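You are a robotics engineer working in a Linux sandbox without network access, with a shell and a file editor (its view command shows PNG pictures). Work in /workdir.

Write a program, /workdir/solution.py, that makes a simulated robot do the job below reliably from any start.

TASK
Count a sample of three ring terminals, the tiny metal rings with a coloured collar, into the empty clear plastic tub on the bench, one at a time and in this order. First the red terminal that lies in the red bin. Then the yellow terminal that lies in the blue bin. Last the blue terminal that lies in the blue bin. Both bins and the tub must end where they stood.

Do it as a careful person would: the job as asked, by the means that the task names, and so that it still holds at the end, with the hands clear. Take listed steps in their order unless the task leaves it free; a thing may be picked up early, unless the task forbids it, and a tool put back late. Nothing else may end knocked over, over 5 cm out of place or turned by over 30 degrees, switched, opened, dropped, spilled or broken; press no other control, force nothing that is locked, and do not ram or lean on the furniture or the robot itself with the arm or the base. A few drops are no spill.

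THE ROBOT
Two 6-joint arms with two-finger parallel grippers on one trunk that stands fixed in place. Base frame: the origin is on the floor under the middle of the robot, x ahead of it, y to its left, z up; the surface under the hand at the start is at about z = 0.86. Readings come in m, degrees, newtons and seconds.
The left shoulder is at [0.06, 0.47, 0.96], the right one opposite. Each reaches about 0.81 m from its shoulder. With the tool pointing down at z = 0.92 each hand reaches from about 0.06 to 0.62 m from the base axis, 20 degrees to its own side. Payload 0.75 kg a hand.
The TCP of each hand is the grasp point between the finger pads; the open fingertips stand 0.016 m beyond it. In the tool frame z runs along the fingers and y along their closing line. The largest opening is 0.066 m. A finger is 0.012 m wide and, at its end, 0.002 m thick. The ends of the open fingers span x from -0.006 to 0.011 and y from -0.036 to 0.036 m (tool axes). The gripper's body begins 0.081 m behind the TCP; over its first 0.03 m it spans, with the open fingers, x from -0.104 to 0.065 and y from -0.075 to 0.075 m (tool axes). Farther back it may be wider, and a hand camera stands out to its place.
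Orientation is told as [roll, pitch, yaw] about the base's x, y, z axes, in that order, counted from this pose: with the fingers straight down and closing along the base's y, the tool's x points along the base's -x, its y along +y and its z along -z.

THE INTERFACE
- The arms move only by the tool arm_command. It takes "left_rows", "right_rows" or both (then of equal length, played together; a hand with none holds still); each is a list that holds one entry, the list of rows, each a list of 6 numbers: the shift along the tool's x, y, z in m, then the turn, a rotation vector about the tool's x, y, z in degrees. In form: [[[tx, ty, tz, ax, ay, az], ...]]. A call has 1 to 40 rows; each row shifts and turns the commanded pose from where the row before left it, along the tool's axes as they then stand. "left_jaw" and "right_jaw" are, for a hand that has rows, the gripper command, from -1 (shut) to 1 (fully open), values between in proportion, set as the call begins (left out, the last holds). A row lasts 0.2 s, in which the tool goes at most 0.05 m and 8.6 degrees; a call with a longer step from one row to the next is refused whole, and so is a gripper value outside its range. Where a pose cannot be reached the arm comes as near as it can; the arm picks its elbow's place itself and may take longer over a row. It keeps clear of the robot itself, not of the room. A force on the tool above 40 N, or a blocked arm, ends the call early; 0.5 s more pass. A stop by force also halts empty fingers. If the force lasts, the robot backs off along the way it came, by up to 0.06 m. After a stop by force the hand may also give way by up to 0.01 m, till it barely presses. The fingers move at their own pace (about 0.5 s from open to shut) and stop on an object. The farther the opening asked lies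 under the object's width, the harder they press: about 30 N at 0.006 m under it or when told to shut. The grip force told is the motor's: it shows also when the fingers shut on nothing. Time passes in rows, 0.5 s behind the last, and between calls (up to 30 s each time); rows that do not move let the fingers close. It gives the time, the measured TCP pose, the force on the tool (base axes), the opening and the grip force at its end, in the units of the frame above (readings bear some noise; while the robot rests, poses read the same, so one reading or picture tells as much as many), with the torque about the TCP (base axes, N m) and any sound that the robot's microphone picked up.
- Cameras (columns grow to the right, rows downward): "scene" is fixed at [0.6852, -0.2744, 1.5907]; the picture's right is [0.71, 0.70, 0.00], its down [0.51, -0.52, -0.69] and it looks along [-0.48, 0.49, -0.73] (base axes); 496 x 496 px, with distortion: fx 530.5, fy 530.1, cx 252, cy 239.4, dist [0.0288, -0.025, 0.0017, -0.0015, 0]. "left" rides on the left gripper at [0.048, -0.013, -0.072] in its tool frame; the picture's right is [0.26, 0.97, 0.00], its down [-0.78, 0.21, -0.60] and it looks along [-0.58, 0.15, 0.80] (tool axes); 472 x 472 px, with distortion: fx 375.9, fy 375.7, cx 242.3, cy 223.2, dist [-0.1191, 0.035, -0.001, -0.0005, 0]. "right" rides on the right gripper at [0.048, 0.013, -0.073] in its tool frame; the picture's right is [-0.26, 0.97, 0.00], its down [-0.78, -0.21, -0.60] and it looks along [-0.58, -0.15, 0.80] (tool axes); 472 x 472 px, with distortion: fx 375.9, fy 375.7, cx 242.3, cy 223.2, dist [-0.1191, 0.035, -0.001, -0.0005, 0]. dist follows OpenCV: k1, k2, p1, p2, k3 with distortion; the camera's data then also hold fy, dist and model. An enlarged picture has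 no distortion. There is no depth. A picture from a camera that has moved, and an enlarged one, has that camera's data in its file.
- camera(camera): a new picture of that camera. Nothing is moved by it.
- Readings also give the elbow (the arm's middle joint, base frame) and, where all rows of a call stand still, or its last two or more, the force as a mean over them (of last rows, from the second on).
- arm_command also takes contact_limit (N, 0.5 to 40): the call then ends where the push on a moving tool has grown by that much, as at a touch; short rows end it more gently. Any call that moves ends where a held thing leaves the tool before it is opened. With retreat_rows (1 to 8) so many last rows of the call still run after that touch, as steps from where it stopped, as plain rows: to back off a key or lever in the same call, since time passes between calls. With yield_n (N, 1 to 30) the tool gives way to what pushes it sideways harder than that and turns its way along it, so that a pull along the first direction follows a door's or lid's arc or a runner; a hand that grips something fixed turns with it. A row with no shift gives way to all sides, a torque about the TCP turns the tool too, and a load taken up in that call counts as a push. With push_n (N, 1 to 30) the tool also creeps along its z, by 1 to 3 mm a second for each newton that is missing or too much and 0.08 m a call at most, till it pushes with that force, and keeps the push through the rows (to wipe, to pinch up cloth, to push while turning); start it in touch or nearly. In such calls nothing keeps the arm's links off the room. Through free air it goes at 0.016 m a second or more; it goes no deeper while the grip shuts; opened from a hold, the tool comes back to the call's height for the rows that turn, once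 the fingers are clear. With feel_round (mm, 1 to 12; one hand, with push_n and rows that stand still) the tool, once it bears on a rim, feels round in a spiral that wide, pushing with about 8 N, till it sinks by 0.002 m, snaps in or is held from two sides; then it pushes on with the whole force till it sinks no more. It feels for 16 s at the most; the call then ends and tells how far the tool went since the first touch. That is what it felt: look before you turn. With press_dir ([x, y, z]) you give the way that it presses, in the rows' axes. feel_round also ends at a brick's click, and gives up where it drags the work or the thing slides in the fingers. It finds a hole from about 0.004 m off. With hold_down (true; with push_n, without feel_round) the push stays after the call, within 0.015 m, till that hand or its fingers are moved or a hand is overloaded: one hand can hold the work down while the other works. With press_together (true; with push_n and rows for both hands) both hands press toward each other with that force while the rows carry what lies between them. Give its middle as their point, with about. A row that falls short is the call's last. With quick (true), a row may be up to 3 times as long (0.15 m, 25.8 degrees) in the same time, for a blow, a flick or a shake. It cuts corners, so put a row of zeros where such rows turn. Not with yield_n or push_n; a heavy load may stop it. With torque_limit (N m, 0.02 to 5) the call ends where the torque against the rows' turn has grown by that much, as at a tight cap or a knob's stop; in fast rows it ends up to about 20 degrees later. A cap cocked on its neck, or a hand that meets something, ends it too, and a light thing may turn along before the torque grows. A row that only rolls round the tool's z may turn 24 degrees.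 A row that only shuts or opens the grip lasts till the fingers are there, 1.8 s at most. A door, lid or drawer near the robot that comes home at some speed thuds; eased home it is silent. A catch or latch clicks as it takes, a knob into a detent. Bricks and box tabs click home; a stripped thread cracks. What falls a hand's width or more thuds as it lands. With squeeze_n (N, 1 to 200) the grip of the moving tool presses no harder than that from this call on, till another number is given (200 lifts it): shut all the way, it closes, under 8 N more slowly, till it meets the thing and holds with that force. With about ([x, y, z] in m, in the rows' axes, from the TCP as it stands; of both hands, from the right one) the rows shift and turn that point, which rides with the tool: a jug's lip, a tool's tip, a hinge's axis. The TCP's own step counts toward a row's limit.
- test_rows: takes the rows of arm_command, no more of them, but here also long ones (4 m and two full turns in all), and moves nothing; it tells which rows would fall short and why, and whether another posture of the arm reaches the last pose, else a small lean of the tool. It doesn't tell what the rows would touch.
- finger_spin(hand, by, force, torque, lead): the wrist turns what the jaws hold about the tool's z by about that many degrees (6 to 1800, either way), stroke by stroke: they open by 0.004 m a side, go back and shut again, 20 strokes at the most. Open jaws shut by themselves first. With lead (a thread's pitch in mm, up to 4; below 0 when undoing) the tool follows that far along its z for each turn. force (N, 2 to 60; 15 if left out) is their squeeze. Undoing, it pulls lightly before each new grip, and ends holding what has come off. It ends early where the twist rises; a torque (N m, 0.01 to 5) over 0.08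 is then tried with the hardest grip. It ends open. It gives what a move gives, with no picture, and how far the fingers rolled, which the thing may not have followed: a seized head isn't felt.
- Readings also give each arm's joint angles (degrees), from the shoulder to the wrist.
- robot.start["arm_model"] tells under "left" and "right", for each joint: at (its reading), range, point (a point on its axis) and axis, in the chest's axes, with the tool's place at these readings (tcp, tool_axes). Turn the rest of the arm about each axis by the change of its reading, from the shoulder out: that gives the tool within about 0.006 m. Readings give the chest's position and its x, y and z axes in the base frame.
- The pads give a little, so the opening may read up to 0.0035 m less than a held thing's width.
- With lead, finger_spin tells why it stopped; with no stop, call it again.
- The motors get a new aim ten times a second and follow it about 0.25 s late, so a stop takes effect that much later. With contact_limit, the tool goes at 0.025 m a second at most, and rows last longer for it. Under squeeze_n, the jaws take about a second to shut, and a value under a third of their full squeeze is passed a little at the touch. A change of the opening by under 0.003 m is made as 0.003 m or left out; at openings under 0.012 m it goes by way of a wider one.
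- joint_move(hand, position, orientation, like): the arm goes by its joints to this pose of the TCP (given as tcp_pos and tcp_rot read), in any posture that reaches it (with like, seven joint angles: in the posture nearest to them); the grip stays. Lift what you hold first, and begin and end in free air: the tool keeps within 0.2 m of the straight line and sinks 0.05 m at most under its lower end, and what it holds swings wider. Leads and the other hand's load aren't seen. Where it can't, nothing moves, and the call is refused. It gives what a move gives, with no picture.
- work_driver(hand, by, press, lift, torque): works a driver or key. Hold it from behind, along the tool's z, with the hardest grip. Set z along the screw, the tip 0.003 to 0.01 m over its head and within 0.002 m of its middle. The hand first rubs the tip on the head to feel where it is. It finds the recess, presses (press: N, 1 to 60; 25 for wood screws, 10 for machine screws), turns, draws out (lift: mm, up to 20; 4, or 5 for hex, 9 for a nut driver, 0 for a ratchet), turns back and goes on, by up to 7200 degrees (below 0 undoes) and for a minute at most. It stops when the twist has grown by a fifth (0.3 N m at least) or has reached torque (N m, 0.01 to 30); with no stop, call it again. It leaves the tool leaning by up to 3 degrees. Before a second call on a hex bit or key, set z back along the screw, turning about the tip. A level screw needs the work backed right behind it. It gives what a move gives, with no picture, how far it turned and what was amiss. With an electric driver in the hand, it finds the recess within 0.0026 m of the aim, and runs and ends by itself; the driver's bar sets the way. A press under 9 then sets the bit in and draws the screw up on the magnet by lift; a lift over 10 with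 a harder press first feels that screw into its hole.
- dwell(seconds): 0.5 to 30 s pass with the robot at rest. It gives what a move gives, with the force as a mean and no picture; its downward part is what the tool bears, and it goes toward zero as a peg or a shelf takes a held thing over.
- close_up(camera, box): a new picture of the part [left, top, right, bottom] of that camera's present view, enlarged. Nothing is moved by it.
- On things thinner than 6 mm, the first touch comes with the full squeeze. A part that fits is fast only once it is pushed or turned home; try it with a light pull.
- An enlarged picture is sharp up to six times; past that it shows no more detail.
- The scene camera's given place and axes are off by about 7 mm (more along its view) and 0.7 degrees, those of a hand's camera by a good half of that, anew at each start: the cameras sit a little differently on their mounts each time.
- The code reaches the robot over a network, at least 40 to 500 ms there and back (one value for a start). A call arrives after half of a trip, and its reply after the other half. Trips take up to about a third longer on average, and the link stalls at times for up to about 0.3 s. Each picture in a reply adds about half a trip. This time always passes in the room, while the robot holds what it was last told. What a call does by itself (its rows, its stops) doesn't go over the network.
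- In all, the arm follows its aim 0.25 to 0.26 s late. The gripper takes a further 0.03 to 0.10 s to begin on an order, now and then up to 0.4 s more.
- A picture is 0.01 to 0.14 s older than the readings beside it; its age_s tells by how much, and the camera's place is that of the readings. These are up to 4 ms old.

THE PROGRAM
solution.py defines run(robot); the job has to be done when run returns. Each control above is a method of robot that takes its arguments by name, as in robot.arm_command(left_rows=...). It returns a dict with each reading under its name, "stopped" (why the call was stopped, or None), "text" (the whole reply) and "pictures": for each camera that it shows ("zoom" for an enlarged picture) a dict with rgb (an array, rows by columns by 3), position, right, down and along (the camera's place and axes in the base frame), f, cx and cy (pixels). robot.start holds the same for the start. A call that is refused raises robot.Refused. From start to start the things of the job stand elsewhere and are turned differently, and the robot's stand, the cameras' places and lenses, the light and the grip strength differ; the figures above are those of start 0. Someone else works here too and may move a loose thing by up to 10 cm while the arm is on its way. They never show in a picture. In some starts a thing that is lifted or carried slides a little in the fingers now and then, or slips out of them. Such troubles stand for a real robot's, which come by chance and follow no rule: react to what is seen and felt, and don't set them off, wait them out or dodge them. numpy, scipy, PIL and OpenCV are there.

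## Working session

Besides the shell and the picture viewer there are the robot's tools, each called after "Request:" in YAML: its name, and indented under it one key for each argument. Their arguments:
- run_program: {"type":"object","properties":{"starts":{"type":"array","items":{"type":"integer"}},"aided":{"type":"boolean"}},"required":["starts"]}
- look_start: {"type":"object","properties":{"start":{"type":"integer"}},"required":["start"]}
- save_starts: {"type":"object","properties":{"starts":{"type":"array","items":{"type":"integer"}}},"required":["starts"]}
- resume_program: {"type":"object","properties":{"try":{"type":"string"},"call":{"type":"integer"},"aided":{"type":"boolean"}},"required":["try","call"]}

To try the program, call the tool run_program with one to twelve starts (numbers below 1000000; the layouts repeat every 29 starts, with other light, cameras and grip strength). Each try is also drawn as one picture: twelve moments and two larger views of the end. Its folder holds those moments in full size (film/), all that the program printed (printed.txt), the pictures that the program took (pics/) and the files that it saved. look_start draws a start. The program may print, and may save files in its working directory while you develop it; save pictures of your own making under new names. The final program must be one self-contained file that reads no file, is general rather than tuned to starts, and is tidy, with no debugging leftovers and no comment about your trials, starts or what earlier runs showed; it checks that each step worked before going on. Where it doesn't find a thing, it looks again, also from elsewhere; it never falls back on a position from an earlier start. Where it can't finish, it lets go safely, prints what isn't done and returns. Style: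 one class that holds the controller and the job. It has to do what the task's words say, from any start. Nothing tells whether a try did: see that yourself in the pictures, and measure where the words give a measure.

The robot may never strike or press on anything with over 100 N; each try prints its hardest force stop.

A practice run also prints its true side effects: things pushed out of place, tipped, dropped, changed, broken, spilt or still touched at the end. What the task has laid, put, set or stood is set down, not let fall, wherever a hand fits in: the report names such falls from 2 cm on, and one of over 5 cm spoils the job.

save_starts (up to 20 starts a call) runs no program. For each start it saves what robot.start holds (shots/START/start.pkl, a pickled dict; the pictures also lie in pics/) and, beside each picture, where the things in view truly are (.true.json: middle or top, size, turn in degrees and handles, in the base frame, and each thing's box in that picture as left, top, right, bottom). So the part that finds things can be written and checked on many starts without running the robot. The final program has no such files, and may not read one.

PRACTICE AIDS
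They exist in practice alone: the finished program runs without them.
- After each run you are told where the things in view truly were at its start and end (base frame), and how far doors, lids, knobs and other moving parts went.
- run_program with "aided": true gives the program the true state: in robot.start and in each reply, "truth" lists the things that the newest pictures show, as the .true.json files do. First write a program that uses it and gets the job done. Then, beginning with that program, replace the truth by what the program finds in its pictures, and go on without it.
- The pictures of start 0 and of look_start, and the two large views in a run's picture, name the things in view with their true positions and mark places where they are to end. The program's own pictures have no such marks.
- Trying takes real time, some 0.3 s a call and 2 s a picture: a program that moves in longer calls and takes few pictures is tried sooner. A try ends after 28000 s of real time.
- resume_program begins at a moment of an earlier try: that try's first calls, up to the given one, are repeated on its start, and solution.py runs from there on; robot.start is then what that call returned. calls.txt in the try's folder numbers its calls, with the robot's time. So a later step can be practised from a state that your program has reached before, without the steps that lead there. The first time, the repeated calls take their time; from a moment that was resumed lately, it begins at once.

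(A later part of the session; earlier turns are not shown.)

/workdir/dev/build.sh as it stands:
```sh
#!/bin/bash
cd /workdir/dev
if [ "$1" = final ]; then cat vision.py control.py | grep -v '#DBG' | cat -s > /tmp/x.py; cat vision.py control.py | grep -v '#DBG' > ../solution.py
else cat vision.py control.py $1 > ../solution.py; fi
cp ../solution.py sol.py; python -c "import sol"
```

```bash
cd /workdir/dev; ./build.sh; wc -l vision.py control.py; cat control.py
```

```text
  406 vision.py
  517 control.py
  923 total


# ---------------------------------------------------------------------------------- room for the hand
# A pose is [x, y, z, yaw, lean about x, lean about y] of the middle between the fingertips.

SHAPES = {"blue bin": BINS["blue"], "red bin": BINS["red"], "tub": TUB}
BIN_WALLS = SimpleNamespace(floor=np.array([85, 67]) * MM, rim=np.array([86, 71]) * MM, outer=np.array([97, 77]) * MM,
                            offset=-2.5 * MM, corner=3 * MM, height=90 * MM, front=52 * MM)
TUB_WALLS = SimpleNamespace(floor=np.array([67, 31.5]) * MM, rim=np.array([75.5, 39.5]) * MM,
                            outer=np.array([81, 45]) * MM, offset=0, corner=19 * MM, height=61 * MM, front=61 * MM)
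WALLS = {"red bin": BIN_WALLS, "blue bin": BIN_WALLS, "tub": TUB_WALLS}
BIN_CORNERS = np.array(list(itertools.product((-94, 94), (-74, 74), (0, 90)))) * MM
TERMINAL_CORNERS = np.array([[-8, -3, 0], [-8, 3, 0], [23, -5, 0], [23, 5, 0]]) * MM
WRIST, REACH = 0.216, 0.58                  # the wrist lies so far behind the tips, and at most so far from the shoulder
BACKS = np.arange(10, 100, 10) * MM
LEANS = np.array([[0, 0]] + [size * DEG * heading(way * DEG)[:2]
                             for size in range(3, 40, 3) for way in range(0, 360, 15)])


def tool_axes(pose):
    return turn([*pose[4:], 0]) @ turn(pose[3] * UP) @ TOOL_DOWN


def backed_off(pose, distance):
    return np.r_[pose[:3] - distance * tool_axes(pose)[:, 2], pose[3:]]


def finger_points(opening, side):
    """The corners of one finger's sections, tool frame."""
    return np.array([[[x, side * (opening / 2 + y), z] for x in (x0, x1) for y in (y0, y1)]
                     for z, x0, x1, y0, y1 in FINGER])


def hand_points(hand, opening):
    """Points along the hand's lower edges, their way in and the camera's line of sight, from the tips in tool axes."""
    points = []
    for side in (1, -1):
        sections = finger_points(opening, side)[:, 1::2]
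        points += [np.linspace(a, b, 3, endpoint=False).reshape(-1, 3) for a, b in zip(sections, sections[1:])]
    camera = -13 * hand.side
    for x0, x1, y0, y1, z in np.array([[-19, 19, -76, 76, -75], [43, 65, camera - 12, camera + 12, -70],
                                       [-106, -35, -26, 26, -99]]) * MM:
        points += [np.linspace([x, y0, z], [x, y1, z], int((y1 - y0) / 0.02) + 2) for x in (x0, x1)]
        points.append(np.array([[x, y, z - back] for x in (x0, x1) for y in (y0, y1) for back in BACKS]))
    points.append(np.linspace(TIP, np.array([48, camera, -72]) * MM, 8))
    return np.concatenate(points) - TIP


def overhang(name, thing, points, inside):
    """How far points lie outside a container's inner face, or, where inside is false, its outer face."""
    walls, local = WALLS[name], to_local(thing, points)
    level = np.clip(local[..., 2:] / walls.height, 0, 1)
    half = walls.floor + level * (walls.rim - walls.floor) if inside else walls.outer
    beyond = np.abs(local[..., :2] - [walls.offset, 0]) - half + walls.corner
    return np.linalg.norm(np.maximum(beyond, 0), axis=-1) + np.minimum(beyond.max(-1), 0) - walls.corner


def clearance(name, thing, points, inside):
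    """The least gap between a container's walls and each set of points that works inside or outside it.

    Heights are surer than sideways places, so a gap over the rim counts for more.
    """
    walls, local = WALLS[name], to_local(thing, points)
    low = (local[..., 0] < -0.07) & (np.abs(local[..., 1]) < 0.055)
    above = local[..., 2] - np.where(low, walls.front, walls.height)
    return np.maximum(2.5 * above, overhang(name, thing, points, inside) * (-1 if inside else 1)).min(-1)


def stretch(hand, tips, axes):
    return np.linalg.norm(tips - WRIST * axes[:, 2] @ hand.twist - hand.shoulder, axis=-1)


def roll(hand, pose):
    """The turn of the wrist's last joint that a pose asks for."""
    return wrap(pose[3] - np.arctan2(*(pose[:2] - hand.shoulder[:2])[::-1]))


def aim(hand, target, sight=np.zeros(3)):
    """The pose in which target's point lies at sight from the tips, leaning outward as far as reach demands."""
    outward = np.cross(unit((target[:3] - hand.shoulder) * [1, 1, 0]), UP)[:2]
    for extra in np.arange(0, 45) * DEG:
        pose = np.r_[target[:4], target[4:] + extra * outward]
        pose[:3] -= tool_axes(pose) @ sight
        if stretch(hand, pose[:3], tool_axes(pose)) < REACH:
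            break
    return pose


# ---------------------------------------------------------------------------------- the job

JOB = (("red", "red bin"), ("yellow", "blue bin"), ("blue", "blue bin"))
CARRY_Z = BENCH_Z + 0.125
SQUEEZE = 7                                 # newtons
PLAY = 7 * MM                               # by which the fingers open to let go

OPEN_SIGHT = np.array([-0.07, 0, 0.19])     # where the camera sees best with open fingers, from the tips
SHUT_SIGHT = np.array([-0.025, 0, 0.135])   # and with shut ones
BENCH_SPOTS = [np.array([x, y, BENCH_Z]) for x in (0.26, 0.42) for y in np.arange(-0.36, 0.5, 0.14)]

# Ways to grip a collar: the hand's turn from the terminal's heading, the collar's width that way, the opening,
# the places for the tips in the terminal's frame (the best first), and the cost of choosing it.
ACROSS = np.array([[2.5, 0, 0], [5, 0, 0], [0, 0, 0], [-3, 0, 0]]) * MM
ALONG = np.array([[0, 0, 0], [0, 2, 0], [0, -2, 0]]) * MM
Grip = namedtuple("Grip", "turn width opening spots cost")
GRIPS = (Grip(0, 6.2 * MM, 18 * MM, ACROSS, 0), Grip(0, 6.2 * MM, 13 * MM, ACROSS, 4),
         Grip(90 * DEG, 15.7 * MM, 27 * MM, ALONG, 4), Grip(90 * DEG, 15.7 * MM, 22 * MM, ALONG, 8))


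class TerminalCounter:
    """Moves the arms, looks through the cameras and counts the terminals into the tub."""

    def __init__(self, robot):
        self.robot, self.state = robot, robot.start
        self.hands = [SimpleNamespace(
            name=name, side=side, shoulder=np.array(robot.start["chest position"]) + [0.06, 0.47 * side, 0],
            twist=np.eye(3), mount=SimpleNamespace(shift=np.zeros(3), skew=np.eye(3), quality=0),
            gauged=False, parked=False, source=None)
            for name, side in (("left", 1), ("right", -1))]
        self.things = {}                    # the bins and the tub, as last seen
        self.counted = {}                   # the terminals in the tub, by colour, in the tub's frame
        self.misses = []                    # container, spot and the hand's yaw of each grasp that came to nothing
        self.dump, self.truths, self.logfile = [], [], open('log.txt', 'w')  #DBG

    def log(self, *words, end="\n"):  #DBG
        print("%.0f" % self.state["t"], *(np.round(w, 1) if isinstance(w, (float, np.ndarray, np.floating)) else w for w in words), end=end, file=self.logfile, flush=True)  #DBG

    # ------------------------------------------------------------------------------ moving

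    def read_axes(self, hand):
        return Rotation.from_euler("xyz", self.state[hand.name + "_tcp_rot"], degrees=True).as_matrix() @ TOOL_DOWN

    def pose(self, hand):
        """The hand's pose as read, with its axes put right by the twist that its camera has shown."""
        read = self.read_axes(hand)
        axes = hand.twist @ read
        sine = np.cross(-UP, axes[:, 2])
        lean = unit(sine) * np.arctan2(np.linalg.norm(sine), -axes[2, 2])
        level = turn(-lean) @ axes @ TOOL_DOWN
        return np.r_[self.state[hand.name + "_tcp_pos"] + read @ TIP, np.arctan2(level[1, 0], level[0, 0]), lean[:2]]

    def opening(self, hand):
        return self.state[hand.name + "_gripper_width"]

    def holding(self, hand):
        return 3 * MM < self.opening(hand) < 20 * MM and self.state[hand.name + "_finger_force"] > SQUEEZE / 2

    def send(self, hand, rows, opening=None):
        orders = {hand.name + "_rows": [np.asarray(rows, float).tolist()]}
        if opening is not None:
            orders[hand.name + "_jaw"] = 2 * opening / FULL_OPENING - 1
        self.state, hand.parked = self.robot.arm_command(squeeze_n=SQUEEZE, **orders), False
        if self.state["stopped"] or "reach" in self.state["text"]: self.log("STOP", np.array(self.state[hand.name + "_force"]), self.pose(hand)[:3] / MM, (self.state["stopped"] or "")[:90], "" if self.state["stopped"] else self.state["text"][:150].replace("\n", " "))  #DBG
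        return not self.state["stopped"]

    def grip(self, hand, opening):
        self.send(hand, np.zeros((3, 6)), opening)

    def nudge(self, hand, shift):
        self.send(hand, [[*shift @ self.read_axes(hand), 0, 0, 0]])

    def move(self, hand, goal):
        """Moves by the difference between goal and the pose as read; false if the move was cut short."""
        start = self.pose(hand)
        way = goal - start
        way[3] = wrap(way[3])
        way[3] += 2 * np.pi * round((roll(hand, goal) - roll(hand, start) - way[3]) / (2 * np.pi))
        count = int(max(np.linalg.norm(way[:3]) / 0.025, np.linalg.norm(way[3:]) / (6 * DEG))) + 1
        poses = start + np.linspace(0, 1, count + 1)[:, None] * way
        axes = [hand.twist.T @ tool_axes(pose) for pose in poses]
        centres = [pose[:3] - frame @ TIP for pose, frame in zip(poses, axes)]
        rows = [np.r_[(centres[k + 1] - centres[k]) @ axes[k],
                      Rotation.from_matrix(axes[k].T @ axes[k + 1]).as_rotvec(degrees=True)] for k in range(count)]
        return all(self.send(hand, rows[k:k + 40]) for k in range(0, count, 40))

    def reach(self, hand, goal, tolerance, sinking=False):
        """Moves again and again, as friction holds the arm back, till it is within tolerance of goal.

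        A sinking hand never turns back up, since the arm would then lose its next steps down in the friction.
        """
        goal = aim(hand, goal)
        for _ in range(4):
            pose = self.pose(hand)
            goal[2] = min(goal[2], pose[2]) if sinking else goal[2]
            if np.linalg.norm((goal - pose)[:3]) < tolerance and np.linalg.norm(wrap(goal - pose)[3:]) < 3 * DEG:
                break
            if not self.move(hand, goal):
                return False
        return True

    def rise(self, hand):
        """Draws the hand back along its fingers to carrying height, at first in short steps that keep the line."""
        pose = self.pose(hand)
        for _ in range(8):
            if self.pose(hand)[2] < BENCH_Z + 0.03:
                self.move(hand, backed_off(pose, self.pose(hand)[2] - pose[2]) + np.r_[8 * MM * UP, 0, 0, 0])
        height = CARRY_Z - pose[2]
        return height < 0.012 or self.reach(hand, backed_off(pose, height / -tool_axes(pose)[2, 2]), 0.012)

    def travel(self, hand, goal):
        """Goes over the rims of the bins to a pose at carrying height or above."""
        return self.rise(hand) and self.reach(hand, np.r_[goal[:2], max(goal[2], CARRY_Z), goal[3:]], 0.012)

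    def park(self, hand):
        if not hand.parked:
            self.travel(hand, np.r_[hand.shoulder[:2] + [0.19, 0.04 * hand.side], BENCH_Z + 0.21, 0, 0, 0])
            hand.parked = True

    def lower(self, hand, goal):
        """Creeps down to goal; true if the tips have come to bear on something before it."""
        held_back, friction = 0, max(self.state[hand.name + "_force"][2], 5)
        for _ in range(30):
            miss = goal - self.pose(hand)[:3]
            if miss[2] > -0.5 * MM:
                break
            step = np.clip(miss * [0.5, 0.5, 1] if held_back < MM else miss * UP, -2 * MM, 2 * MM)
            self.nudge(hand, step)
            held_back = max(held_back + miss[2] - step[2] + self.pose(hand)[2] - goal[2], 0)
            print("(%.1f %.1f %.1f %.1f %.0f)" % (*(self.pose(hand)[:3] - goal) / MM, held_back / MM, self.state[hand.name + "_force"][2]), end="", file=self.logfile)  #DBG
            if held_back > 0.022 or (held_back > 2 * MM and self.state[hand.name + "_force"][2] > friction + 4):
                return True
        return False

    # ------------------------------------------------------------------------------ looking

    def hand_view(self, hand, picture):
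        """A view from a hand's camera, with its mount and the hand's twist put right and the fingers masked."""
        view, read, centre = make_view(picture), self.read_axes(hand), np.array(self.state[hand.name + "_tcp_pos"])
        if hand.mount.quality < 0.5 and self.opening(hand) > 0.9 * FULL_OPENING and "dist" in picture:
            own = SimpleNamespace(**{**vars(view), "origin": (view.origin - centre) @ read, "axes": read.T @ view.axes})
            hand.mount = max(hand.mount, fit_mount(own, self.opening(hand)), key=lambda mount: mount.quality)
            self.log("mount", hand.name, hand.mount.shift / MM, hand.mount.quality * 100)  #DBG
        view.origin, view.axes = view.origin + read @ hand.mount.shift, read @ hand.mount.skew @ read.T @ view.axes
        for side in (1, -1):
            blank(view, centre + finger_points(self.opening(hand), side).reshape(-1, 3) @ read.T)
        view.pivot = centre + read @ TIP
        tilt_view(view, hand.twist)
        self.dump.append((self.state["t"], hand.name, dict(vars(view), rgb=picture["rgb"], free=view.free.astype(np.uint8)), self.pose(hand), {k: dict(vars(v)) for k, v in self.things.items()}))  #DBG
        self.truths.append(getattr(self, 'truth', None))  #DBG
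        return view

    def look(self, hand):
        reply = self.robot.camera(camera=hand.name)
        self.truth = reply.get("truth")  #DBG
        return self.hand_view(hand, reply["pictures"][hand.name])

    def look_at(self, spot, hand=None, yaw=0):
        """Looks down on a spot of the bench with a hand, by default the nearer one; an empty hand opens for it."""
        hand = hand or min(self.hands, key=lambda each: np.linalg.norm(each.shoulder - spot))
        for other in self.hands:
            if other is not hand:
                self.park(other)
        sight = SHUT_SIGHT if self.holding(hand) else OPEN_SIGHT
        self.travel(hand, aim(hand, np.r_[min(spot[0], self.limit() - 0.05), spot[1], BENCH_Z, yaw, 0, 0], sight))
        if not self.holding(hand) and self.opening(hand) < 0.9 * FULL_OPENING:
            self.grip(hand, FULL_OPENING)
        return hand, self.look(hand)

    def locate(self, hand, view, name):
        """Finds a container anew in a hand's view, and with it how the hand is truly turned.

        The faint tub tells little about that, so there the twist that a bin has shown counts for more.
        """
        known = self.things[name]
        doubt = 0.6 * DEG if name == "tub" and hand.gauged else 3 * DEG
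        fits = detect(view, SHAPES[name], np.r_[known.place[:2], BENCH_Z], 0.11, 6, 3 * MM, doubt)
        if not fits or fits[0].score < 10:
            self.log("not located", name, [round(f.score) for f in fits])  #DBG
            return False
        found = fits[0]
        drift = wrap(found.yaw - known.yaw, np.pi)
        moved = abs(drift) > 10 * DEG or np.linalg.norm(found.place - known.place) > 0.04
< truncated lines 276-280 >
...), seer=hand)
        self.log("locate", name, hand.name[0], self.things[name].place / MM, "moved", (self.things[name].place - known.place) / MM, "drift", drift / DEG, "twist", Rotation.from_matrix(hand.twist).as_rotvec(degrees=True), "s", round(found.score), found.seen)  #DBG
        return True

    def survey(self, names):
        """Finds containers: where the scene camera suggests or anywhere on the bench, till a hand's camera agrees."""
        for hand in self.hands:
            self.park(hand)
        view = make_view(self.robot.camera(camera="scene")["pictures"]["scene"])
        for name in names:
            fits = detect(view, SHAPES[name], [self.limit() - 0.2, 0.05, BENCH_Z], [0.15, 0.48], 6, 0.012, 0.7 * DEG)
            guesses = [(at_height(view, as_seen(view, each, np.zeros(3)), BENCH_Z), each.yaw) for each in fits[:2]]
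            for place, yaw in guesses + [(spot, 0) for spot in BENCH_SPOTS]:
                self.log("scene", name, place / MM, yaw / DEG, [round(f.score) for f in fits])  #DBG
                self.things[name] = SimpleNamespace(place=place, yaw=yaw, seer=None)
                if self.locate(*self.look_at(place), name):
                    break
            else:
                raise RuntimeError(f"found no {name}")
            blank(view, to_world(self.things[name], BIN_CORNERS))

    def limit(self):
        """How far ahead the work area ends: other things stand behind the bins."""
        return max((thing.place[0] for name, thing in self.things.items() if name != "tub"), default=0.45) + 0.11

    def scan(self, hand, view, spot):
        """The terminals about a spot. A container on the spot is located anew, and bins beside it are masked."""
        for name, thing in self.things.items():
            if np.linalg.norm((thing.place - spot)[:2]) < 0.06:
                self.locate(hand, view, name)
            elif name != "tub":
                blank(view, to_world(thing, BIN_CORNERS))
        found = find_terminals(view, np.r_[spot[:2], BENCH_Z + FLOOR], 0.11, 10)
        for each in found:
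            name = self.container_of(each.place)
            each.place = at_height(view, each.place, self.things[name].place[2] + FLOOR if name else BENCH_Z)
        self.log("scan", hand.name[0], spot[:2] / MM, *("%s %s %.0f r%.0f q%.0f%s" % (t.colour, np.round(t.place / MM), t.yaw / DEG, t.shape.rolled / DEG, t.quality * 100, "" if t.clear else "?") for t in found if self.in_sight(view, t.place)))  #DBG
        return [each for each in found if each.place[0] < self.limit() and self.in_sight(view, each.place)]

    def in_sight(self, view, place):
        """False for a place that lies in a bin's wall or behind it."""
        ray = np.linspace(place, at_height(view, place, BENCH_Z + BIN_WALLS.height), 10)
        return all(clearance(name, thing, ray, name == self.container_of(place)) > 2 * MM
                   for name, thing in self.things.items() if name != "tub")

    def find(self, colour, near, hand=None, yaw=0):
        """Looks for a terminal at near, then ever farther off; gives it with the hand that saw it.

        In a bin of its own colour a terminal may be faint, so second looks accept a faint one that is untried.
        """
        within = self.container_of(near)
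        near = self.things[within].place if within else near
        spots = [thing.place + [shift, 0, 0] for thing in self.things.values() for shift in (0, 0.05)] + BENCH_SPOTS
        spots.sort(key=lambda spot: np.linalg.norm(spot - near) - 0.1 * (self.container_of(spot) is not None))
        looks = [(near, hand, yaw, False), (near + [0.03, 0, 0], None, 0, False), (near, None, -60 * DEG, True)]
        looks += [(spot, None, side * DEG, side > 0) for side in (0, 60) for spot in spots]
        for spot, hand, yaw, second in looks:
            hand, view = self.look_at(spot, hand, yaw)
            for each in self.scan(hand, view, spot):
                tries = 4 if each.clear else second and self.container_of(each.place) == colour + " bin"
                if each.colour == colour and len(self.tried(each)) < tries:
                    return hand, each
        raise RuntimeError(f"found no {colour} terminal that can be taken")

    def tried(self, terminal):
        """The hand's yaws in the grasps that have failed at this place."""
        name, place = self.address(terminal.place)
        return [yaw for other, spot, yaw in self.misses if other == name and np.linalg.norm(spot - place) < 10 * MM]

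    def address(self, place):
        """A place as its container and the spot in it, which stay the same when the container is shifted."""
        name = self.container_of(place)
        return name, (to_local(self.things[name], place) if name else place)[:2]

    def container_of(self, place):
        return next((name for name, thing in self.things.items() if overhang(name, thing, place, True) < MM), None)

    # ------------------------------------------------------------------------------ planning

    def plan(self, hand, spots, yaws, opening, load, cost, ample):
        """The best pose that puts the lowest point of the hand and its load at a spot; gaps count up to ample."""
        best = SimpleNamespace(score=-np.inf, gap=-np.inf, pose=np.r_[spots[0], yaws[0], 0, 0])
        points, within = np.r_[hand_points(hand, opening), load], self.container_of(spots.mean(0))
        for lean, yaw in itertools.product(LEANS, yaws):
            pose = np.r_[spots.mean(0), yaw, lean]
            axes = tool_axes(pose)
            turned = points @ axes.T
            tips = spots + COLLAR * UP - (COLLAR + turned[:, 2].min()) * axes[:, 2] / axes[2, 2]
            score = -cost(yaw, axes) - 0.12 * np.linalg.norm(lean) / DEG - 0.5 * abs(roll(hand, pose))
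            hopeful = (stretch(hand, tips, axes) < REACH) & (score + ample / MM > best.score)
            if abs(roll(hand, pose)) > 155 * DEG or not hopeful.any():
                continue
            tips = tips[hopeful]
            gaps = np.min([clearance(name, thing, tips[:, None] + turned, name == within)
                           - 8 * MM * (thing.seer is not hand and name != within)
                           for name, thing in self.things.items()], 0)
            score = score[hopeful] + np.minimum(gaps, ample) / MM + 2 * np.minimum(gaps / MM - 4, 0)
            k = score.argmax()
            if score[k] > best.score:
                best = SimpleNamespace(score=score[k], gap=gaps[k], pose=np.r_[tips[k], yaw, lean])
        return best

    def plan_grasp(self, hand, terminal):
        """How to grip a collar: square to it, with both tips as low as the walls allow, and not as failed before."""
        def plan_with(grip):
            def cost(yaw, axes):
                raised = abs(axes[2, 1]) * (grip.opening / 2 + FINGER[0, 4]) / MM
                return (grip.cost + 0.5 * np.linalg.norm(grip.spots - grip.spots[0], axis=1) / MM
                        + raised + 1.5 * raised ** 2 + 0.2 * abs(wrap(yaw - terminal.yaw - grip.turn, np.pi)) / DEG
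                        + 5 * sum(abs(wrap(yaw - other)) < 45 * DEG for other in tried))

            yaws = terminal.yaw + grip.turn + np.add.outer([0, 180], [0, -10, 10, -20, 20]).ravel() * DEG
            plan = self.plan(hand, to_world(terminal, grip.spots), yaws, grip.opening, np.empty((0, 3)), cost, 10 * MM)
            return SimpleNamespace(grip=grip, **vars(plan))

        tried = self.tried(terminal)
        usable = [grip for grip in GRIPS if not (grip.turn and terminal.shape.rolled)]
        return max(map(plan_with, usable), key=lambda plan: plan.score)

    def plan_release(self, hand, load):
        """Where to set the load down: low in the tub, clear of its walls and of what lies in it already."""
        tub = self.things["tub"]
        spots = np.array(list(itertools.product(range(-40, 41, 10), range(-21, 22, 3), (2, 7, 12)))) * MM
        crowding = sum(np.maximum(20 - np.abs(spots[:, 0] - other[0]) / MM, 0) for other in self.counted.values())
        world = to_world(tub, spots + FLOOR * UP)
        distance = np.linalg.norm(world - hand.shoulder, axis=1)
        cost = 0.4 * crowding + 40 * (distance - distance.min()) + 0.25 * spots[:, 2] / MM + 60 * np.abs(spots[:, 0])
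        return self.plan(hand, world, tub.yaw + np.array([90, -90]) * DEG, self.opening(hand) + PLAY, load,
                         lambda yaw, axes: cost, 14 * MM)

    # ------------------------------------------------------------------------------ steps

    def pick(self, hand, terminal, plan):
        """Goes down on a terminal by sight and grips its collar; gives its corners in the hand, or None."""
        pose = plan.pose
        self.log("grasp", to_local(self.things[self.container_of(terminal.place) or "tub"], pose[:3]) / MM, wrap(pose[3] - terminal.yaw) / DEG, pose[3:] / DEG, "gap", plan.gap / MM, "open", plan.grip.opening / MM, "score", plan.score)  #DBG
        if plan.gap < -4 * MM or not self.travel(hand, backed_off(pose, 0.125)):
            return None
        self.grip(hand, plan.grip.opening)
        for distance in np.array([110, 55, 20]) * MM:
            if not self.reach(hand, backed_off(pose, distance), 1.5 * MM + 0.08 * distance, sinking=True):
                return None
            view = self.look(hand)
            seen = next((each for each in find_terminals(view, terminal.place, 6 * MM + 0.15 * distance, 3)
                         if each.colour == terminal.colour and abs(wrap(each.yaw - terminal.yaw, np.pi)) < 20 * DEG), None)
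            if not seen:
                self.log("lost sight at", distance / MM)  #DBG
                return None
            trust = 3 * MM * (distance < 0.05)       # only a close look tells the height
            seen.place = at_height(view, seen.place, np.clip(seen.place[2], terminal.place[2] - trust, terminal.place[2] + trust))
            self.log("  h", (self.pose(hand)[2] - pose[2]) / MM, "shift", (seen.place - terminal.place) / MM, wrap(seen.yaw - terminal.yaw) / DEG, "r", seen.shape.rolled / DEG, "q", round(seen.quality * 100), seen.seen)  #DBG
            pose, terminal = pose + np.r_[seen.place - terminal.place, wrap(seen.yaw - terminal.yaw, np.pi), 0, 0], seen
        self.move(hand, backed_off(pose, 6 * MM))
        # Level tips are eased off the floor, or they would drag the bin; a low tip keeps pressing, so the hand sinks.
        if self.lower(hand, pose[:3] - 6 * MM * UP) and abs(tool_axes(pose)[2, 1]) < np.sin(7 * DEG):
            self.nudge(hand, 8 * MM * UP)
        self.log("  at", (self.pose(hand) - pose)[:3] / MM, wrap(self.pose(hand) - pose)[3:] / DEG, end="")  #DBG
        self.grip(hand, 0)
        self.log("  grip", self.opening(hand) / MM)  #DBG
        if not self.holding(hand) or abs(self.opening(hand) - plan.grip.width) > 1.5 * MM:
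            self.grip(hand, plan.grip.opening)
            return None
        hand.source = self.pose(hand)
        return (to_world(terminal, TERMINAL_CORNERS) - pose[:3]) @ tool_axes(hand.source)

    def set_down(self, hand, pose):
        """Lowers what the hand holds to a pose and lets go; false if the way down was cut short."""
        if not self.travel(hand, backed_off(pose, 0.125)):
            return False
        for distance in np.array([85, 45, 12]) * MM:
            if not self.reach(hand, backed_off(pose, distance), 2 * MM + 0.04 * distance, sinking=True):
                return False
        if self.lower(hand, pose[:3]):
            self.nudge(hand, 8 * MM * UP)
        self.log("  at", (self.pose(hand) - pose)[:3] / MM, wrap(self.pose(hand) - pose)[3:] / DEG)  #DBG
        self.grip(hand, self.opening(hand) + PLAY)
        return True

    def put(self, hand, load):
        """Carries what the hand holds into the tub and sets it down; false if it is lost on the way."""
        for _ in range(4):
            _, view = self.look_at(self.things["tub"].place, hand, self.plan_release(hand, load).pose[3])
            if self.holding(hand) and self.locate(hand, view, "tub"):
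                plan = self.plan_release(hand, load)
                self.log("release", to_local(self.things["tub"], plan.pose[:3]) / MM, plan.pose[3:] / DEG, "gap", plan.gap / MM)  #DBG
                if plan.gap > -4 * MM and self.set_down(hand, plan.pose):
                    return True
            elif self.holding(hand):
                self.survey(["tub"])
            if not self.holding(hand):
                return False
        raise RuntimeError("found no way into the tub")

    def prepare_stray(self, terminal):
        """For a terminal on the bench: the hand that gets at it best, after it has seen the containers nearby."""
        hand = max(self.hands, key=lambda each: self.plan_grasp(each, terminal).score)
        for thing in list(self.things.values()):
            if thing.seer is not hand and np.linalg.norm(thing.place - terminal.place) < 0.2:
                self.scan(*self.look_at(thing.place, hand), thing.place)
        return hand

    def count(self, colour, home):
        """Brings one terminal from its bin into the tub, till it is seen lying there."""
        near, hand, yaw = self.things[home].place, None, 0
        for _ in range(12):
            hand, terminal = self.find(colour, near, hand, yaw)
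            if not self.container_of(terminal.place):
                hand, terminal = self.find(colour, terminal.place, self.prepare_stray(terminal))
            within = self.container_of(terminal.place)
            if within == "tub":
                self.counted[colour] = to_local(self.things["tub"], terminal.place)
                return
            plan = self.plan_grasp(hand, terminal)
            load = self.pick(hand, terminal, plan)
            if load is None:
                self.misses.append((*self.address(terminal.place), plan.pose[3]))
                near, yaw = terminal.place, 0
            elif self.put(hand, load):
                near, yaw = self.things["tub"].place, self.pose(hand)[3]
            else:
                near, yaw = np.r_[self.pose(hand)[:2], BENCH_Z], 0
        raise RuntimeError(f"could not bring the {colour} terminal into the tub")

    def run(self):
        try:
            self.survey(SHAPES)
            for colour, home in JOB:
                self.count(colour, home)
        except (RuntimeError, self.robot.Refused) as trouble:
            left = ", ".join(colour for colour, _ in JOB if colour not in self.counted)
            print(f"Not done: {trouble}. Terminals not in the tub: {left}.")
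        else:
            print("The red, the yellow and the blue terminal are in the tub.")
        for hand in self.hands:
            if self.holding(hand):
                self.set_down(hand, hand.source)
            self.park(hand)
        import pickle; pickle.dump(self.dump, open("dump.pkl", "wb")); pickle.dump(self.truths, open("truths.pkl", "wb"))  #DBG


def run(robot):
    TerminalCounter(robot).run()
```

```bash
cd /workdir/dev; cat vision.py
```

```text
"""Counts a red, a yellow and a blue ring terminal from their bins into the clear tub.

Bins, tub and terminals are found by matching their outlines to the pictures. The same fits
tell how each hand truly stands, so the last centimetres of every approach are steered by sight.
Lengths are in metres and angles in radians, unless a name or a comment says otherwise.
"""
import itertools
from collections import namedtuple
from types import SimpleNamespace

import cv2
import numpy as np
from scipy.optimize import least_squares
from scipy.spatial.transform import Rotation

MM, DEG = 1e-3, np.pi / 180
UP = np.array([0.0, 0.0, 1.0])
BENCH_Z = 0.86
FLOOR = 4 * MM                              # floor of a bin or the tub, over the bench
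TOOL_DOWN = np.diag([-1.0, 1.0, -1.0])
TIP = np.array([3.5, 0, 16]) * MM           # middle between the fingertips, tool frame
FULL_OPENING = 66 * MM
COLOURS = ("red", "yellow", "blue")
COLLAR = 3.25 * MM                          # height of a lying collar's axis

# Sections of one finger in the tool frame: z, x from, x to, y from, y to (beyond half the opening).
FINGER = np.array([[16, -1.3, 8.4, 0, 2.2], [-8, -10, 13.5, 2.4, 12.5], [-25, -17, 21, 4, 21],
                   [-40, -23, 27, 5.5, 26], [-52, -25, 30, 7, 27], [-74, -19, 20, 7, 27]]) * MM


# ---------------------------------------------------------------------------------- geometry

def turn(vector):
    return cv2.Rodrigues(np.asarray(vector, float))[0]


def wrap(angle, period=2 * np.pi):
    return (angle + period / 2) % period - period / 2


def heading(angle):
    return np.array([np.cos(angle), np.sin(angle), 0.0])


def unit(vector):
    return vector / (np.linalg.norm(vector, axis=-1, keepdims=True) + 1e-12)


def chain(points):
    """The segments that join a run of points."""
    points = np.asarray(points, float)
    return np.stack([points[:-1], points[1:]], 1)


def line(start, end, pieces):
    return chain(np.linspace(start, end, pieces + 1))


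def arc(centre, first, second, start, end, pieces):
    angle = np.linspace(start, end, pieces + 1)[:, None] * DEG
    return chain(centre + np.cos(angle) * first + np.sin(angle) * second)


def to_world(thing, points):
    return np.asarray(points) @ turn(thing.yaw * UP).T + thing.place


def to_local(thing, points):
    return (np.asarray(points) - thing.place) @ turn(thing.yaw * UP)


# ---------------------------------------------------------------------------------- pictures

def make_view(picture):
    left, _, right = np.linalg.svd(np.array([picture["right"], picture["down"], picture["along"]], float).T)
    origin = np.array(picture["position"], float)
    return SimpleNamespace(
        rgb=cv2.GaussianBlur(picture["rgb"].astype(np.float32), (0, 0), 0.7),
        origin=origin, axes=left @ right, pivot=origin, dist=picture.get("dist", [0] * 5),
        focal=np.array([picture["f"], picture.get("fy", picture["f"])]),
        centre=np.array([picture["cx"], picture["cy"]]),
        free=np.ones(picture["rgb"].shape[:2], np.float32))


def project(view, points):
    seen = (points - view.origin) @ view.axes
    depth = np.maximum(seen[..., 2], 1e-3)
    x, y = seen[..., 0] / depth, seen[..., 1] / depth
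    k1, k2, p1, p2, k3 = view.dist
    r2 = np.minimum(x * x + y * y, 1.2)
    gain = 1 + r2 * (k1 + r2 * (k2 + r2 * k3))
    u = x * gain + 2 * p1 * x * y + p2 * (r2 + 2 * x * x)
    v = y * gain + 2 * p2 * x * y + p1 * (r2 + 2 * y * y)
    return np.clip(np.stack([u, v], -1) * view.focal + view.centre, -1e4, 1e4)


def pixels_per_metre(view, points):
    return view.focal[0] / np.maximum((points - view.origin) @ view.axes[:, 2], 0.02)


def at_height(view, point, z):
    """Where the line of sight through a point meets the level z."""
    ray = point - view.origin
    return view.origin + ray * (z - view.origin[2]) / min(ray[2], -1e-3)


def sample(image, pixels):
    flat = pixels.reshape(len(pixels), -1, 2).astype(np.float32)
    values = cv2.remap(image, flat, None, cv2.INTER_LINEAR, borderMode=cv2.BORDER_CONSTANT)
    return values.reshape(pixels.shape[:-1] + image.shape[2:])


def as_seen(view, thing, points):
    """Points of a fitted thing, placed where the view that it was fitted to shows them."""
    return (to_world(thing, points) - view.pivot) @ turn(thing.tilt) + view.pivot


def tilt_view(view, rotation):
    view.origin, view.axes = view.pivot + rotation @ (view.origin - view.pivot), rotation @ view.axes


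def blank(view, points):
    """Marks the part of a view that lies behind these points as hidden."""
    hull = cv2.convexHull(project(view, points).astype(np.int32))
    cv2.fillConvexPoly(view.free, hull, 0)
    cv2.polylines(view.free, [hull], True, 0, 4)


def tint(rgb, colour):
    """How strongly a pixel is of a colour: near 0 for grey, towards 1 for the pure colour."""
    red, green, blue = np.moveaxis(rgb, -1, 0)
    high, low = {"red": (red, np.maximum(green, 2 * green - blue)),
                 "yellow": (np.minimum(red, green), blue), "blue": (blue, red)}[colour]
    return (high - low) / (high + low + 30)


def step(before, _, after):
    return after - before


def edge(before, _, after):
    return np.sqrt(np.square(after - before).sum(-1))


def ridge(before, middle, after):
    """A bright line; a slight step between its sides counts as well, but not a strong one."""
    rise = np.abs(after - before)
    return middle - np.maximum(before, after) + 0.7 * rise * np.exp(-rise / 0.1)


def belief(contrast, shape):
    contrast = np.maximum(contrast, 0)
    return np.square(contrast / (contrast + shape.faint))


# ---------------------------------------------------------------------------------- shapes
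# An outline is a list of segments in the thing's own frame, as seen from an eye in that frame.

def bin_outline(eye):
    """The silhouette of a bin whose low wall lies towards -x."""
    signs = ((-1, -1), (1, -1), (1, 1), (-1, 1))
    corners = np.array([[sx * x, sy * y, z] for x, y, z in ((92.4, 73.9, 90), (89.9, 70.2, 0)) for sx, sy in signs]
                       + [[-94, -60, 50.5], [-94, 60, 50.5]]) * MM
    rays = corners[:8] - eye
    shadow = rays[:, :2] / np.maximum(-rays[:, 2:], 5 * MM)
    hull = cv2.convexHull(shadow.astype(np.float32), returnPoints=False)[:, 0]
    sides = [{(3, 0): (9, 8)}.get(side, side) for side in zip(hull, np.roll(hull, -1))]
    return np.concatenate([chain(np.linspace(corners[a], corners[b], 19)[1:-1])[::1 if abs(a - b) != 4 else 3]
                           for a, b in sides])


def tub_outline(_):
    """The bright lines along the rim and round the floor."""
    parts = []
    for long, short, radius, z in np.array([[78, 42.1, 21.5, 60], [67.5, 32, 17, 7.5]]) * MM:
        for k, (sx, sy) in enumerate(((1, 1), (-1, 1), (-1, -1), (1, -1))):
            centre = np.array([sx * (long - radius), sy * (short - radius), z])
            parts.append(arc(centre, radius * heading(0), radius * heading(90 * DEG), 90 * k, 90 * k + 90, 4))
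            start = parts[-1][-1, 1]
            parts.append(line(start, start * ([-1, 1, 1], [1, -1, 1])[k % 2], (10, 4)[k % 2]))
    return np.concatenate(parts)


def terminal_outline(eye, rolled):
    """Collar, neck and ring; the origin lies under the collar's middle and the ring towards +x."""
    radius, half, ring, outer, inner, neck = np.array([3.1, 8, 19.05, 5.95, 3.25, 2.5]) * MM
    along, across, middle = heading(0), heading(90 * DEG), COLLAR * UP
    away = unit((middle - eye) * [0, 1, 1])
    side = np.cross(along, away)
    plastic, metal = [], [arc(ring * along, outer * along, outer * across, -145, 145, 14),
                          arc(ring * along, inner * along, inner * across, 0, 360, 10)]
    for sign in (1, -1):
        flank, end = middle + sign * radius * side, middle + sign * half * along
        plastic.append(line(flank - 0.85 * half * along, flank + 0.85 * half * along, 7))
        plastic.append(arc(end, radius * side, radius * away * np.sign(sign * (eye - end)[0]), 35, 145, 3))
        metal.append(line([half + 2 * MM, sign * neck, 0], [ring - outer, sign * neck, 0], 2))
    edge_on = abs(away @ turn([rolled, 0, 0])[:, 2]) < 0.35
    return np.concatenate([*plastic, on_plate(np.concatenate(metal), rolled)[::3 if edge_on else 1]])


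def on_plate(points, rolled):
    """Points of a terminal's metal plate, when it is rolled so far about its collar."""
    return (points - 2.45 * MM * UP) @ turn([rolled, 0, 0]).T + COLLAR * UP


def fingertip_outline(opening):
    """The silhouette of both fingers' ends as the hand's own camera sees it, tool frame."""
    finger = np.concatenate([line([13.3, 12.4, -8], [8.8, 3, 14], 8), line([7, 0, 16], [0.2, 0, 16], 3),
                             line([-1.9, 0.2, 14], [-9.85, 2.4, -8], 8)]) * MM + [0, opening / 2, 0]
    return np.concatenate([finger[:, ::-1], finger * [1, -1, 1]])


def bin_shape(colour):
    return SimpleNamespace(
        outline=bin_outline, image=lambda rgb: tint(rgb, colour), contrast=step, faint=0.06, probe=2 * MM,
        cell=3 * MM, slack=2, radius=0.125, yaws=np.arange(-90, 90, 5) * DEG, chance=0.15, apart=0.012,
        reaches=np.array([16, 10, 6, 4]) * MM, accept=0.35, least=24)


def terminal_shape(rolled):
    return SimpleNamespace(
        outline=lambda eye: terminal_outline(eye, rolled), rolled=rolled, image=lambda rgb: np.log(rgb + 25),
        contrast=edge, faint=0.12, probe=0.4 * MM, cell=0.5 * MM, slack=1, radius=0.027,
        yaws=np.arange(0, 360, 7.5) * DEG, chance=0.2, apart=0.008, reaches=np.array([1.8, 1.2, 0.8, 0.6]) * MM,
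        accept=0.28, least=24)


BINS = {colour: bin_shape(colour) for colour in ("red", "blue")}
TUB = SimpleNamespace(
    outline=tub_outline, image=lambda rgb: np.log(rgb.mean(-1) + 20), contrast=ridge, faint=0.014, probe=3 * MM,
    cell=1.5 * MM, slack=2, radius=0.09, yaws=np.arange(0, 180, 5) * DEG, chance=0.2, apart=0.008,
    reaches=np.array([8, 5, 3, 2]) * MM, accept=0.2, least=24)
TERMINALS = [terminal_shape(rolled * DEG) for rolled in (0, 138, -138)]     # flat, or on its back and ring's edge
FINGERTIPS = SimpleNamespace(image=lambda rgb: np.log(rgb.max(-1) + 30), contrast=step, faint=0.2, probe=0)


# ---------------------------------------------------------------------------------- matching

def normals(ends):
    return unit((ends[..., 1, :] - ends[..., 0, :])[..., ::-1] * [1, -1])


def match(view, image, shape, ends, scale, reach):
    """For each projected segment, the best line of contrast within reach on either side of it."""
    middle, normal = ends.mean(1), normals(ends)
    steps = np.linspace(-1, 1, 2 * int(np.clip(2 * reach * scale.max(), 4, 20)) + 1)
    offsets = (np.maximum(reach * scale, 1.2)[:, None] * steps)
    spots = (middle[:, None, None] + offsets[..., None, None] * normal[:, None, None]
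             + np.array([[-0.33], [0], [0.33]]) * (ends[:, 1] - ends[:, 0])[:, None, None])
    probe = (np.maximum(shape.probe * scale, 1.3)[:, None] * normal)[:, None, None]
    free = np.minimum(sample(view.free, spots - probe), sample(view.free, spots + probe)).min(2) > 0.9
    contrast = shape.contrast(*(sample(image, spots + k * probe).mean(2) for k in (-1, 0, 1)))
    before, here, after = contrast[:, :-2], contrast[:, 1:-1], contrast[:, 2:]
    weights = belief(here, shape) * ((here >= before) & (here >= after) & free[:, :-2] & free[:, 2:])
    best = np.arange(len(ends)), (weights * np.exp(-2 * steps[1:-1] ** 2)).argmax(1)
    vertex = 0.5 * (after - before)[best] / np.maximum((2 * here - before - after)[best], 1e-6)
    shift = offsets[:, 1:-1][best] + np.clip(vertex, -0.5, 0.5) * (offsets[:, 1] - offsets[:, 0])
    return SimpleNamespace(points=middle + shift[:, None] * normal, normal=normal, weight=weights[best],
                           visible=free[:, len(steps) // 2], width=offsets[:, -1])


def align(view, image, shape, draw, scale, start, prior, spread, reaches):
    """Adjusts the parameters of draw, which gives projected segments, till they lie on the picture's lines."""
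    values = np.array(start, float)
    for reach in reaches:
        found = match(view, image, shape, draw(values), scale, reach)
        gain = np.sqrt(found.weight) * 4 / found.width

        def misfit(trial):
            gaps = ((draw(trial).mean(1) - found.points) * found.normal).sum(1) * gain
            return np.r_[np.sign(gaps) * np.sqrt(np.log1p(gaps ** 2)), (trial - prior) / spread]

        values = least_squares(misfit, values, method="lm", x_scale=spread, xtol=1e-4, ftol=1e-4, max_nfev=60).x
    return values, match(view, image, shape, draw(values), scale, reaches[-1])


def fit(view, image, shape, place, yaw, z_spread, tilt_spread):
    """Refines a thing's pose, together with the tilt by which the view's own pose is off."""
    def posed(values):
        world = outline @ turn(values[3] * UP).T + values[:3]
        return (world - view.pivot) @ turn([*values[4:], 0]) + view.pivot

    start = np.r_[place, yaw, 0, 0]
    outline = shape.outline((view.origin - place) @ turn(yaw * UP))
    spread = np.array([0.03, 0.03, z_spread, 0.3, tilt_spread, tilt_spread])
    values, found = align(view, image, shape, lambda trial: project(view, posed(trial)),
                          pixels_per_metre(view, posed(start).mean(1)), start, start, spread, shape.reaches)
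    seen = int(found.visible.sum())
    surprise = np.square((values - start) / spread)[[2, 4, 5]].sum()
    total = (found.weight * found.visible).sum()
    return SimpleNamespace(shape=shape, place=values[:3], yaw=wrap(values[3]), tilt=np.r_[values[4:], 0], seen=seen,
                           quality=total / max(seen, 1), score=total - shape.chance * seen - 0.5 * surprise)


def search(view, image, shape, centre, span, count):
    """The most likely places and yaws of a thing standing at centre's height, within span of it."""
    margin, half = int(shape.radius / shape.cell) + 1, np.ceil(np.ones(2) * span / shape.cell / 2).astype(int) * 2
    xs, ys = (centre[k] + shape.cell * np.arange(-half[k] - margin, half[k] + margin + 1) for k in (0, 1))
    grid = np.stack([*np.meshgrid(xs, ys), np.full((len(ys), len(xs)), centre[2])], -1).astype(np.float32)
    cell_pixels = shape.cell * pixels_per_metre(view, centre)
    smooth = cv2.GaussianBlur(image, (0, 0), max(0.4 * cell_pixels, 0.1))
    probe = max(shape.probe / shape.cell, 1.3 / cell_pixels, 1)
    disc = cv2.getStructuringElement(cv2.MORPH_ELLIPSE, (2 * shape.slack + 1,) * 2)
    levels, maps = {}, {}

    def shifted(plane, by):
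        return cv2.warpAffine(plane, np.c_[np.eye(2), -by], plane.shape[1::-1])

    def evidence(level, sector):
        if level not in levels:
            pixels = project(view, grid + level * 3 * MM * UP)
            free = cv2.erode(sample(view.free, pixels), np.ones((2 * int(probe) + 3,) * 2))
            levels[level] = sample(smooth, pixels), (free > 0.9).astype(np.float32)
        if (level, sector) not in maps:
            plane, free = levels[level]
            along = heading(sector * 22.5 * DEG)[:2]
            across = along[::-1] * [-1, 1]
            plane = (plane + shifted(plane, probe * along) + shifted(plane, -probe * along)) / 3
            sides, ends = ((shifted(plane, -probe * way), plane, shifted(plane, probe * way)) for way in (across, along))
            contrast = shape.contrast(*sides) - np.maximum(shape.contrast(*ends), 0)
            maps[level, sector] = (cv2.dilate(belief(contrast, shape) * free, disc) - shape.chance) * free
        return maps[level, sector]

    scores = np.zeros((len(shape.yaws), half[1] + 1, half[0] + 1), np.float32)
    for total, yaw in zip(scores, shape.yaws):
        for start, end in shape.outline((view.origin - centre) @ turn(yaw * UP)) @ turn(yaw * UP).T:
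            if abs(end[2] - start[2]) > np.hypot(*(end - start)[:2]):
                continue
            sector = round(np.arctan2(*(end - start)[1::-1]) / (22.5 * DEG)) % (16 if shape.contrast is step else 8)
            column, row = np.round((start + end)[:2] / 2 / shape.cell).astype(int) + margin
            total += evidence(round((start[2] + end[2]) / (6 * MM)), sector)[
                row:row + 2 * half[1] + 1:2, column:column + 2 * half[0] + 1:2]
    best, peaks = scores.max(0), []
    if shape.contrast is edge:              # a terminal, which can lie only where the picture has colour
        collars = sample(view.rgb, project(view, grid[margin:-margin:2, margin:-margin:2] + COLLAR * UP))
        best *= cv2.dilate(np.max([tint(collars, colour) for colour in COLOURS], 0), np.ones((3, 3))) > 0.2
    while len(peaks) < count and best.max() > 0:
        row, column = np.unravel_index(best.argmax(), best.shape)
        peaks.append((grid[margin + 2 * row, margin + 2 * column].astype(float), shape.yaws[scores[:, row, column].argmax()]))
        cv2.circle(best, (int(column), int(row)), round(shape.apart / shape.cell / 2), 0, -1)
    return peaks


def detect(view, shape, centre, span, count, z_spread, tilt_spread):
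    """Accepted fits of a shape within span of centre, the best first."""
    image = shape.image(view.rgb)
    fits = [fit(view, image, shape, place, yaw, z_spread, tilt_spread)
            for place, yaw in search(view, image, shape, np.asarray(centre, float), span, count)]
    return sorted((f for f in fits if f.quality > shape.accept and f.seen >= shape.least), key=lambda f: -f.score)


def collar_colour(view, terminal):
    """The colour of a fitted terminal's collar or None, and whether it stands out clearly with a metal ring."""
    def colours(points):
        pixels = project(view, as_seen(view, terminal, points))
        return sample(view.rgb, pixels)[:, sample(view.free, pixels).min(0) > 0.9]

    def prominence(band):
        one, middle, other = np.log(band + 25)
        return np.median(((middle - one) * (middle - other)).sum(-1)) if len(middle) > 3 else 0

    def collar(offsets):
        return colours(np.array([[[x, y, 3.3] for x in range(-6, 7)] for y in offsets]) * MM)

    ring = [[[19, 0, 0] + r * heading(a * DEG) for a in range(-135, 136, 15)] for r in (1, 4.6, 8.5)]
    ring = on_plate(np.array(ring) * MM, terminal.shape.rolled)
    plastic, metal = collar((-2, -1, 0, 1, 2)), colours(ring[1:2])
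    if min(plastic.shape[1], metal.shape[1]) < 4:
        return None, False
    plastic, metal = (np.median(part, 1).mean(0) for part in (plastic, metal))
    colour = max(COLOURS, key=lambda name: tint(plastic, name))
    distinct = (prominence(collar((-5.5, 0, 5.5))) > 0.2
                or (prominence(colours(ring)) > 0.1 and terminal.quality > 0.47))
    strength = tint(plastic, colour)
    return colour if strength > 0.2 else None, distinct and strength > tint(metal, colour) + 0.08


def find_terminals(view, centre, span, count):
    """The terminals that a hand's view shows within span of centre, the clearest first."""
    fits = [each for shape in TERMINALS for each in detect(view, shape, centre, span, count, 5 * MM, 2 * DEG)]
    for each in fits:
        each.colour, each.clear = collar_colour(view, each)
    found, taken = [], np.empty((0, 2))
    for each in sorted(fits, key=lambda each: abs(each.shape.rolled) - each.score - 5 * each.clear):
        parts = project(view, as_seen(view, each, np.array([[0, 0, 3], [10, 0, 2], [19, 0, 1]]) * MM))
        apart = np.linalg.norm(taken[:, None] - parts, axis=-1) / pixels_per_metre(view, each.place)
        if each.colour and np.all(apart > 5.5 * MM):
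            each.place = as_seen(view, each, np.zeros(3))
            found.append(each)
            taken = np.r_[taken, parts]
    return found


def fit_mount(view, opening):
    """From a view in the tool frame: the camera's shift and turn that put the fingertips where they are seen."""
    image, outline = FINGERTIPS.image(view.rgb), fingertip_outline(opening)
    shifts = np.stack(np.meshgrid(*[np.arange(-15, 16, 1.5) * MM] * 3), -1).reshape(-1, 3)
    ends = project(view, outline[None, ::2] - shifts[:, None, None])
    middles, probes = ends.mean(2), 6 * normals(ends)
    darker = np.clip(sample(image, middles + probes) - sample(image, middles - probes), -0.5, 0.5).mean(1)
    values, found = align(
        view, image, FINGERTIPS,
        lambda trial: project(view, (outline - view.origin - trial[:3]) @ turn(trial[3:]) + view.origin),
        pixels_per_metre(view, outline.mean(1)), np.r_[shifts[darker.argmax()], 0, 0, 0], np.zeros(6),
        np.repeat([5 * MM, 0.5 * DEG], 3), np.array([2.5, 1.2, 0.7]) * MM)
    return SimpleNamespace(shift=values[:3], skew=turn(values[3:]), quality=found.weight.mean())
```

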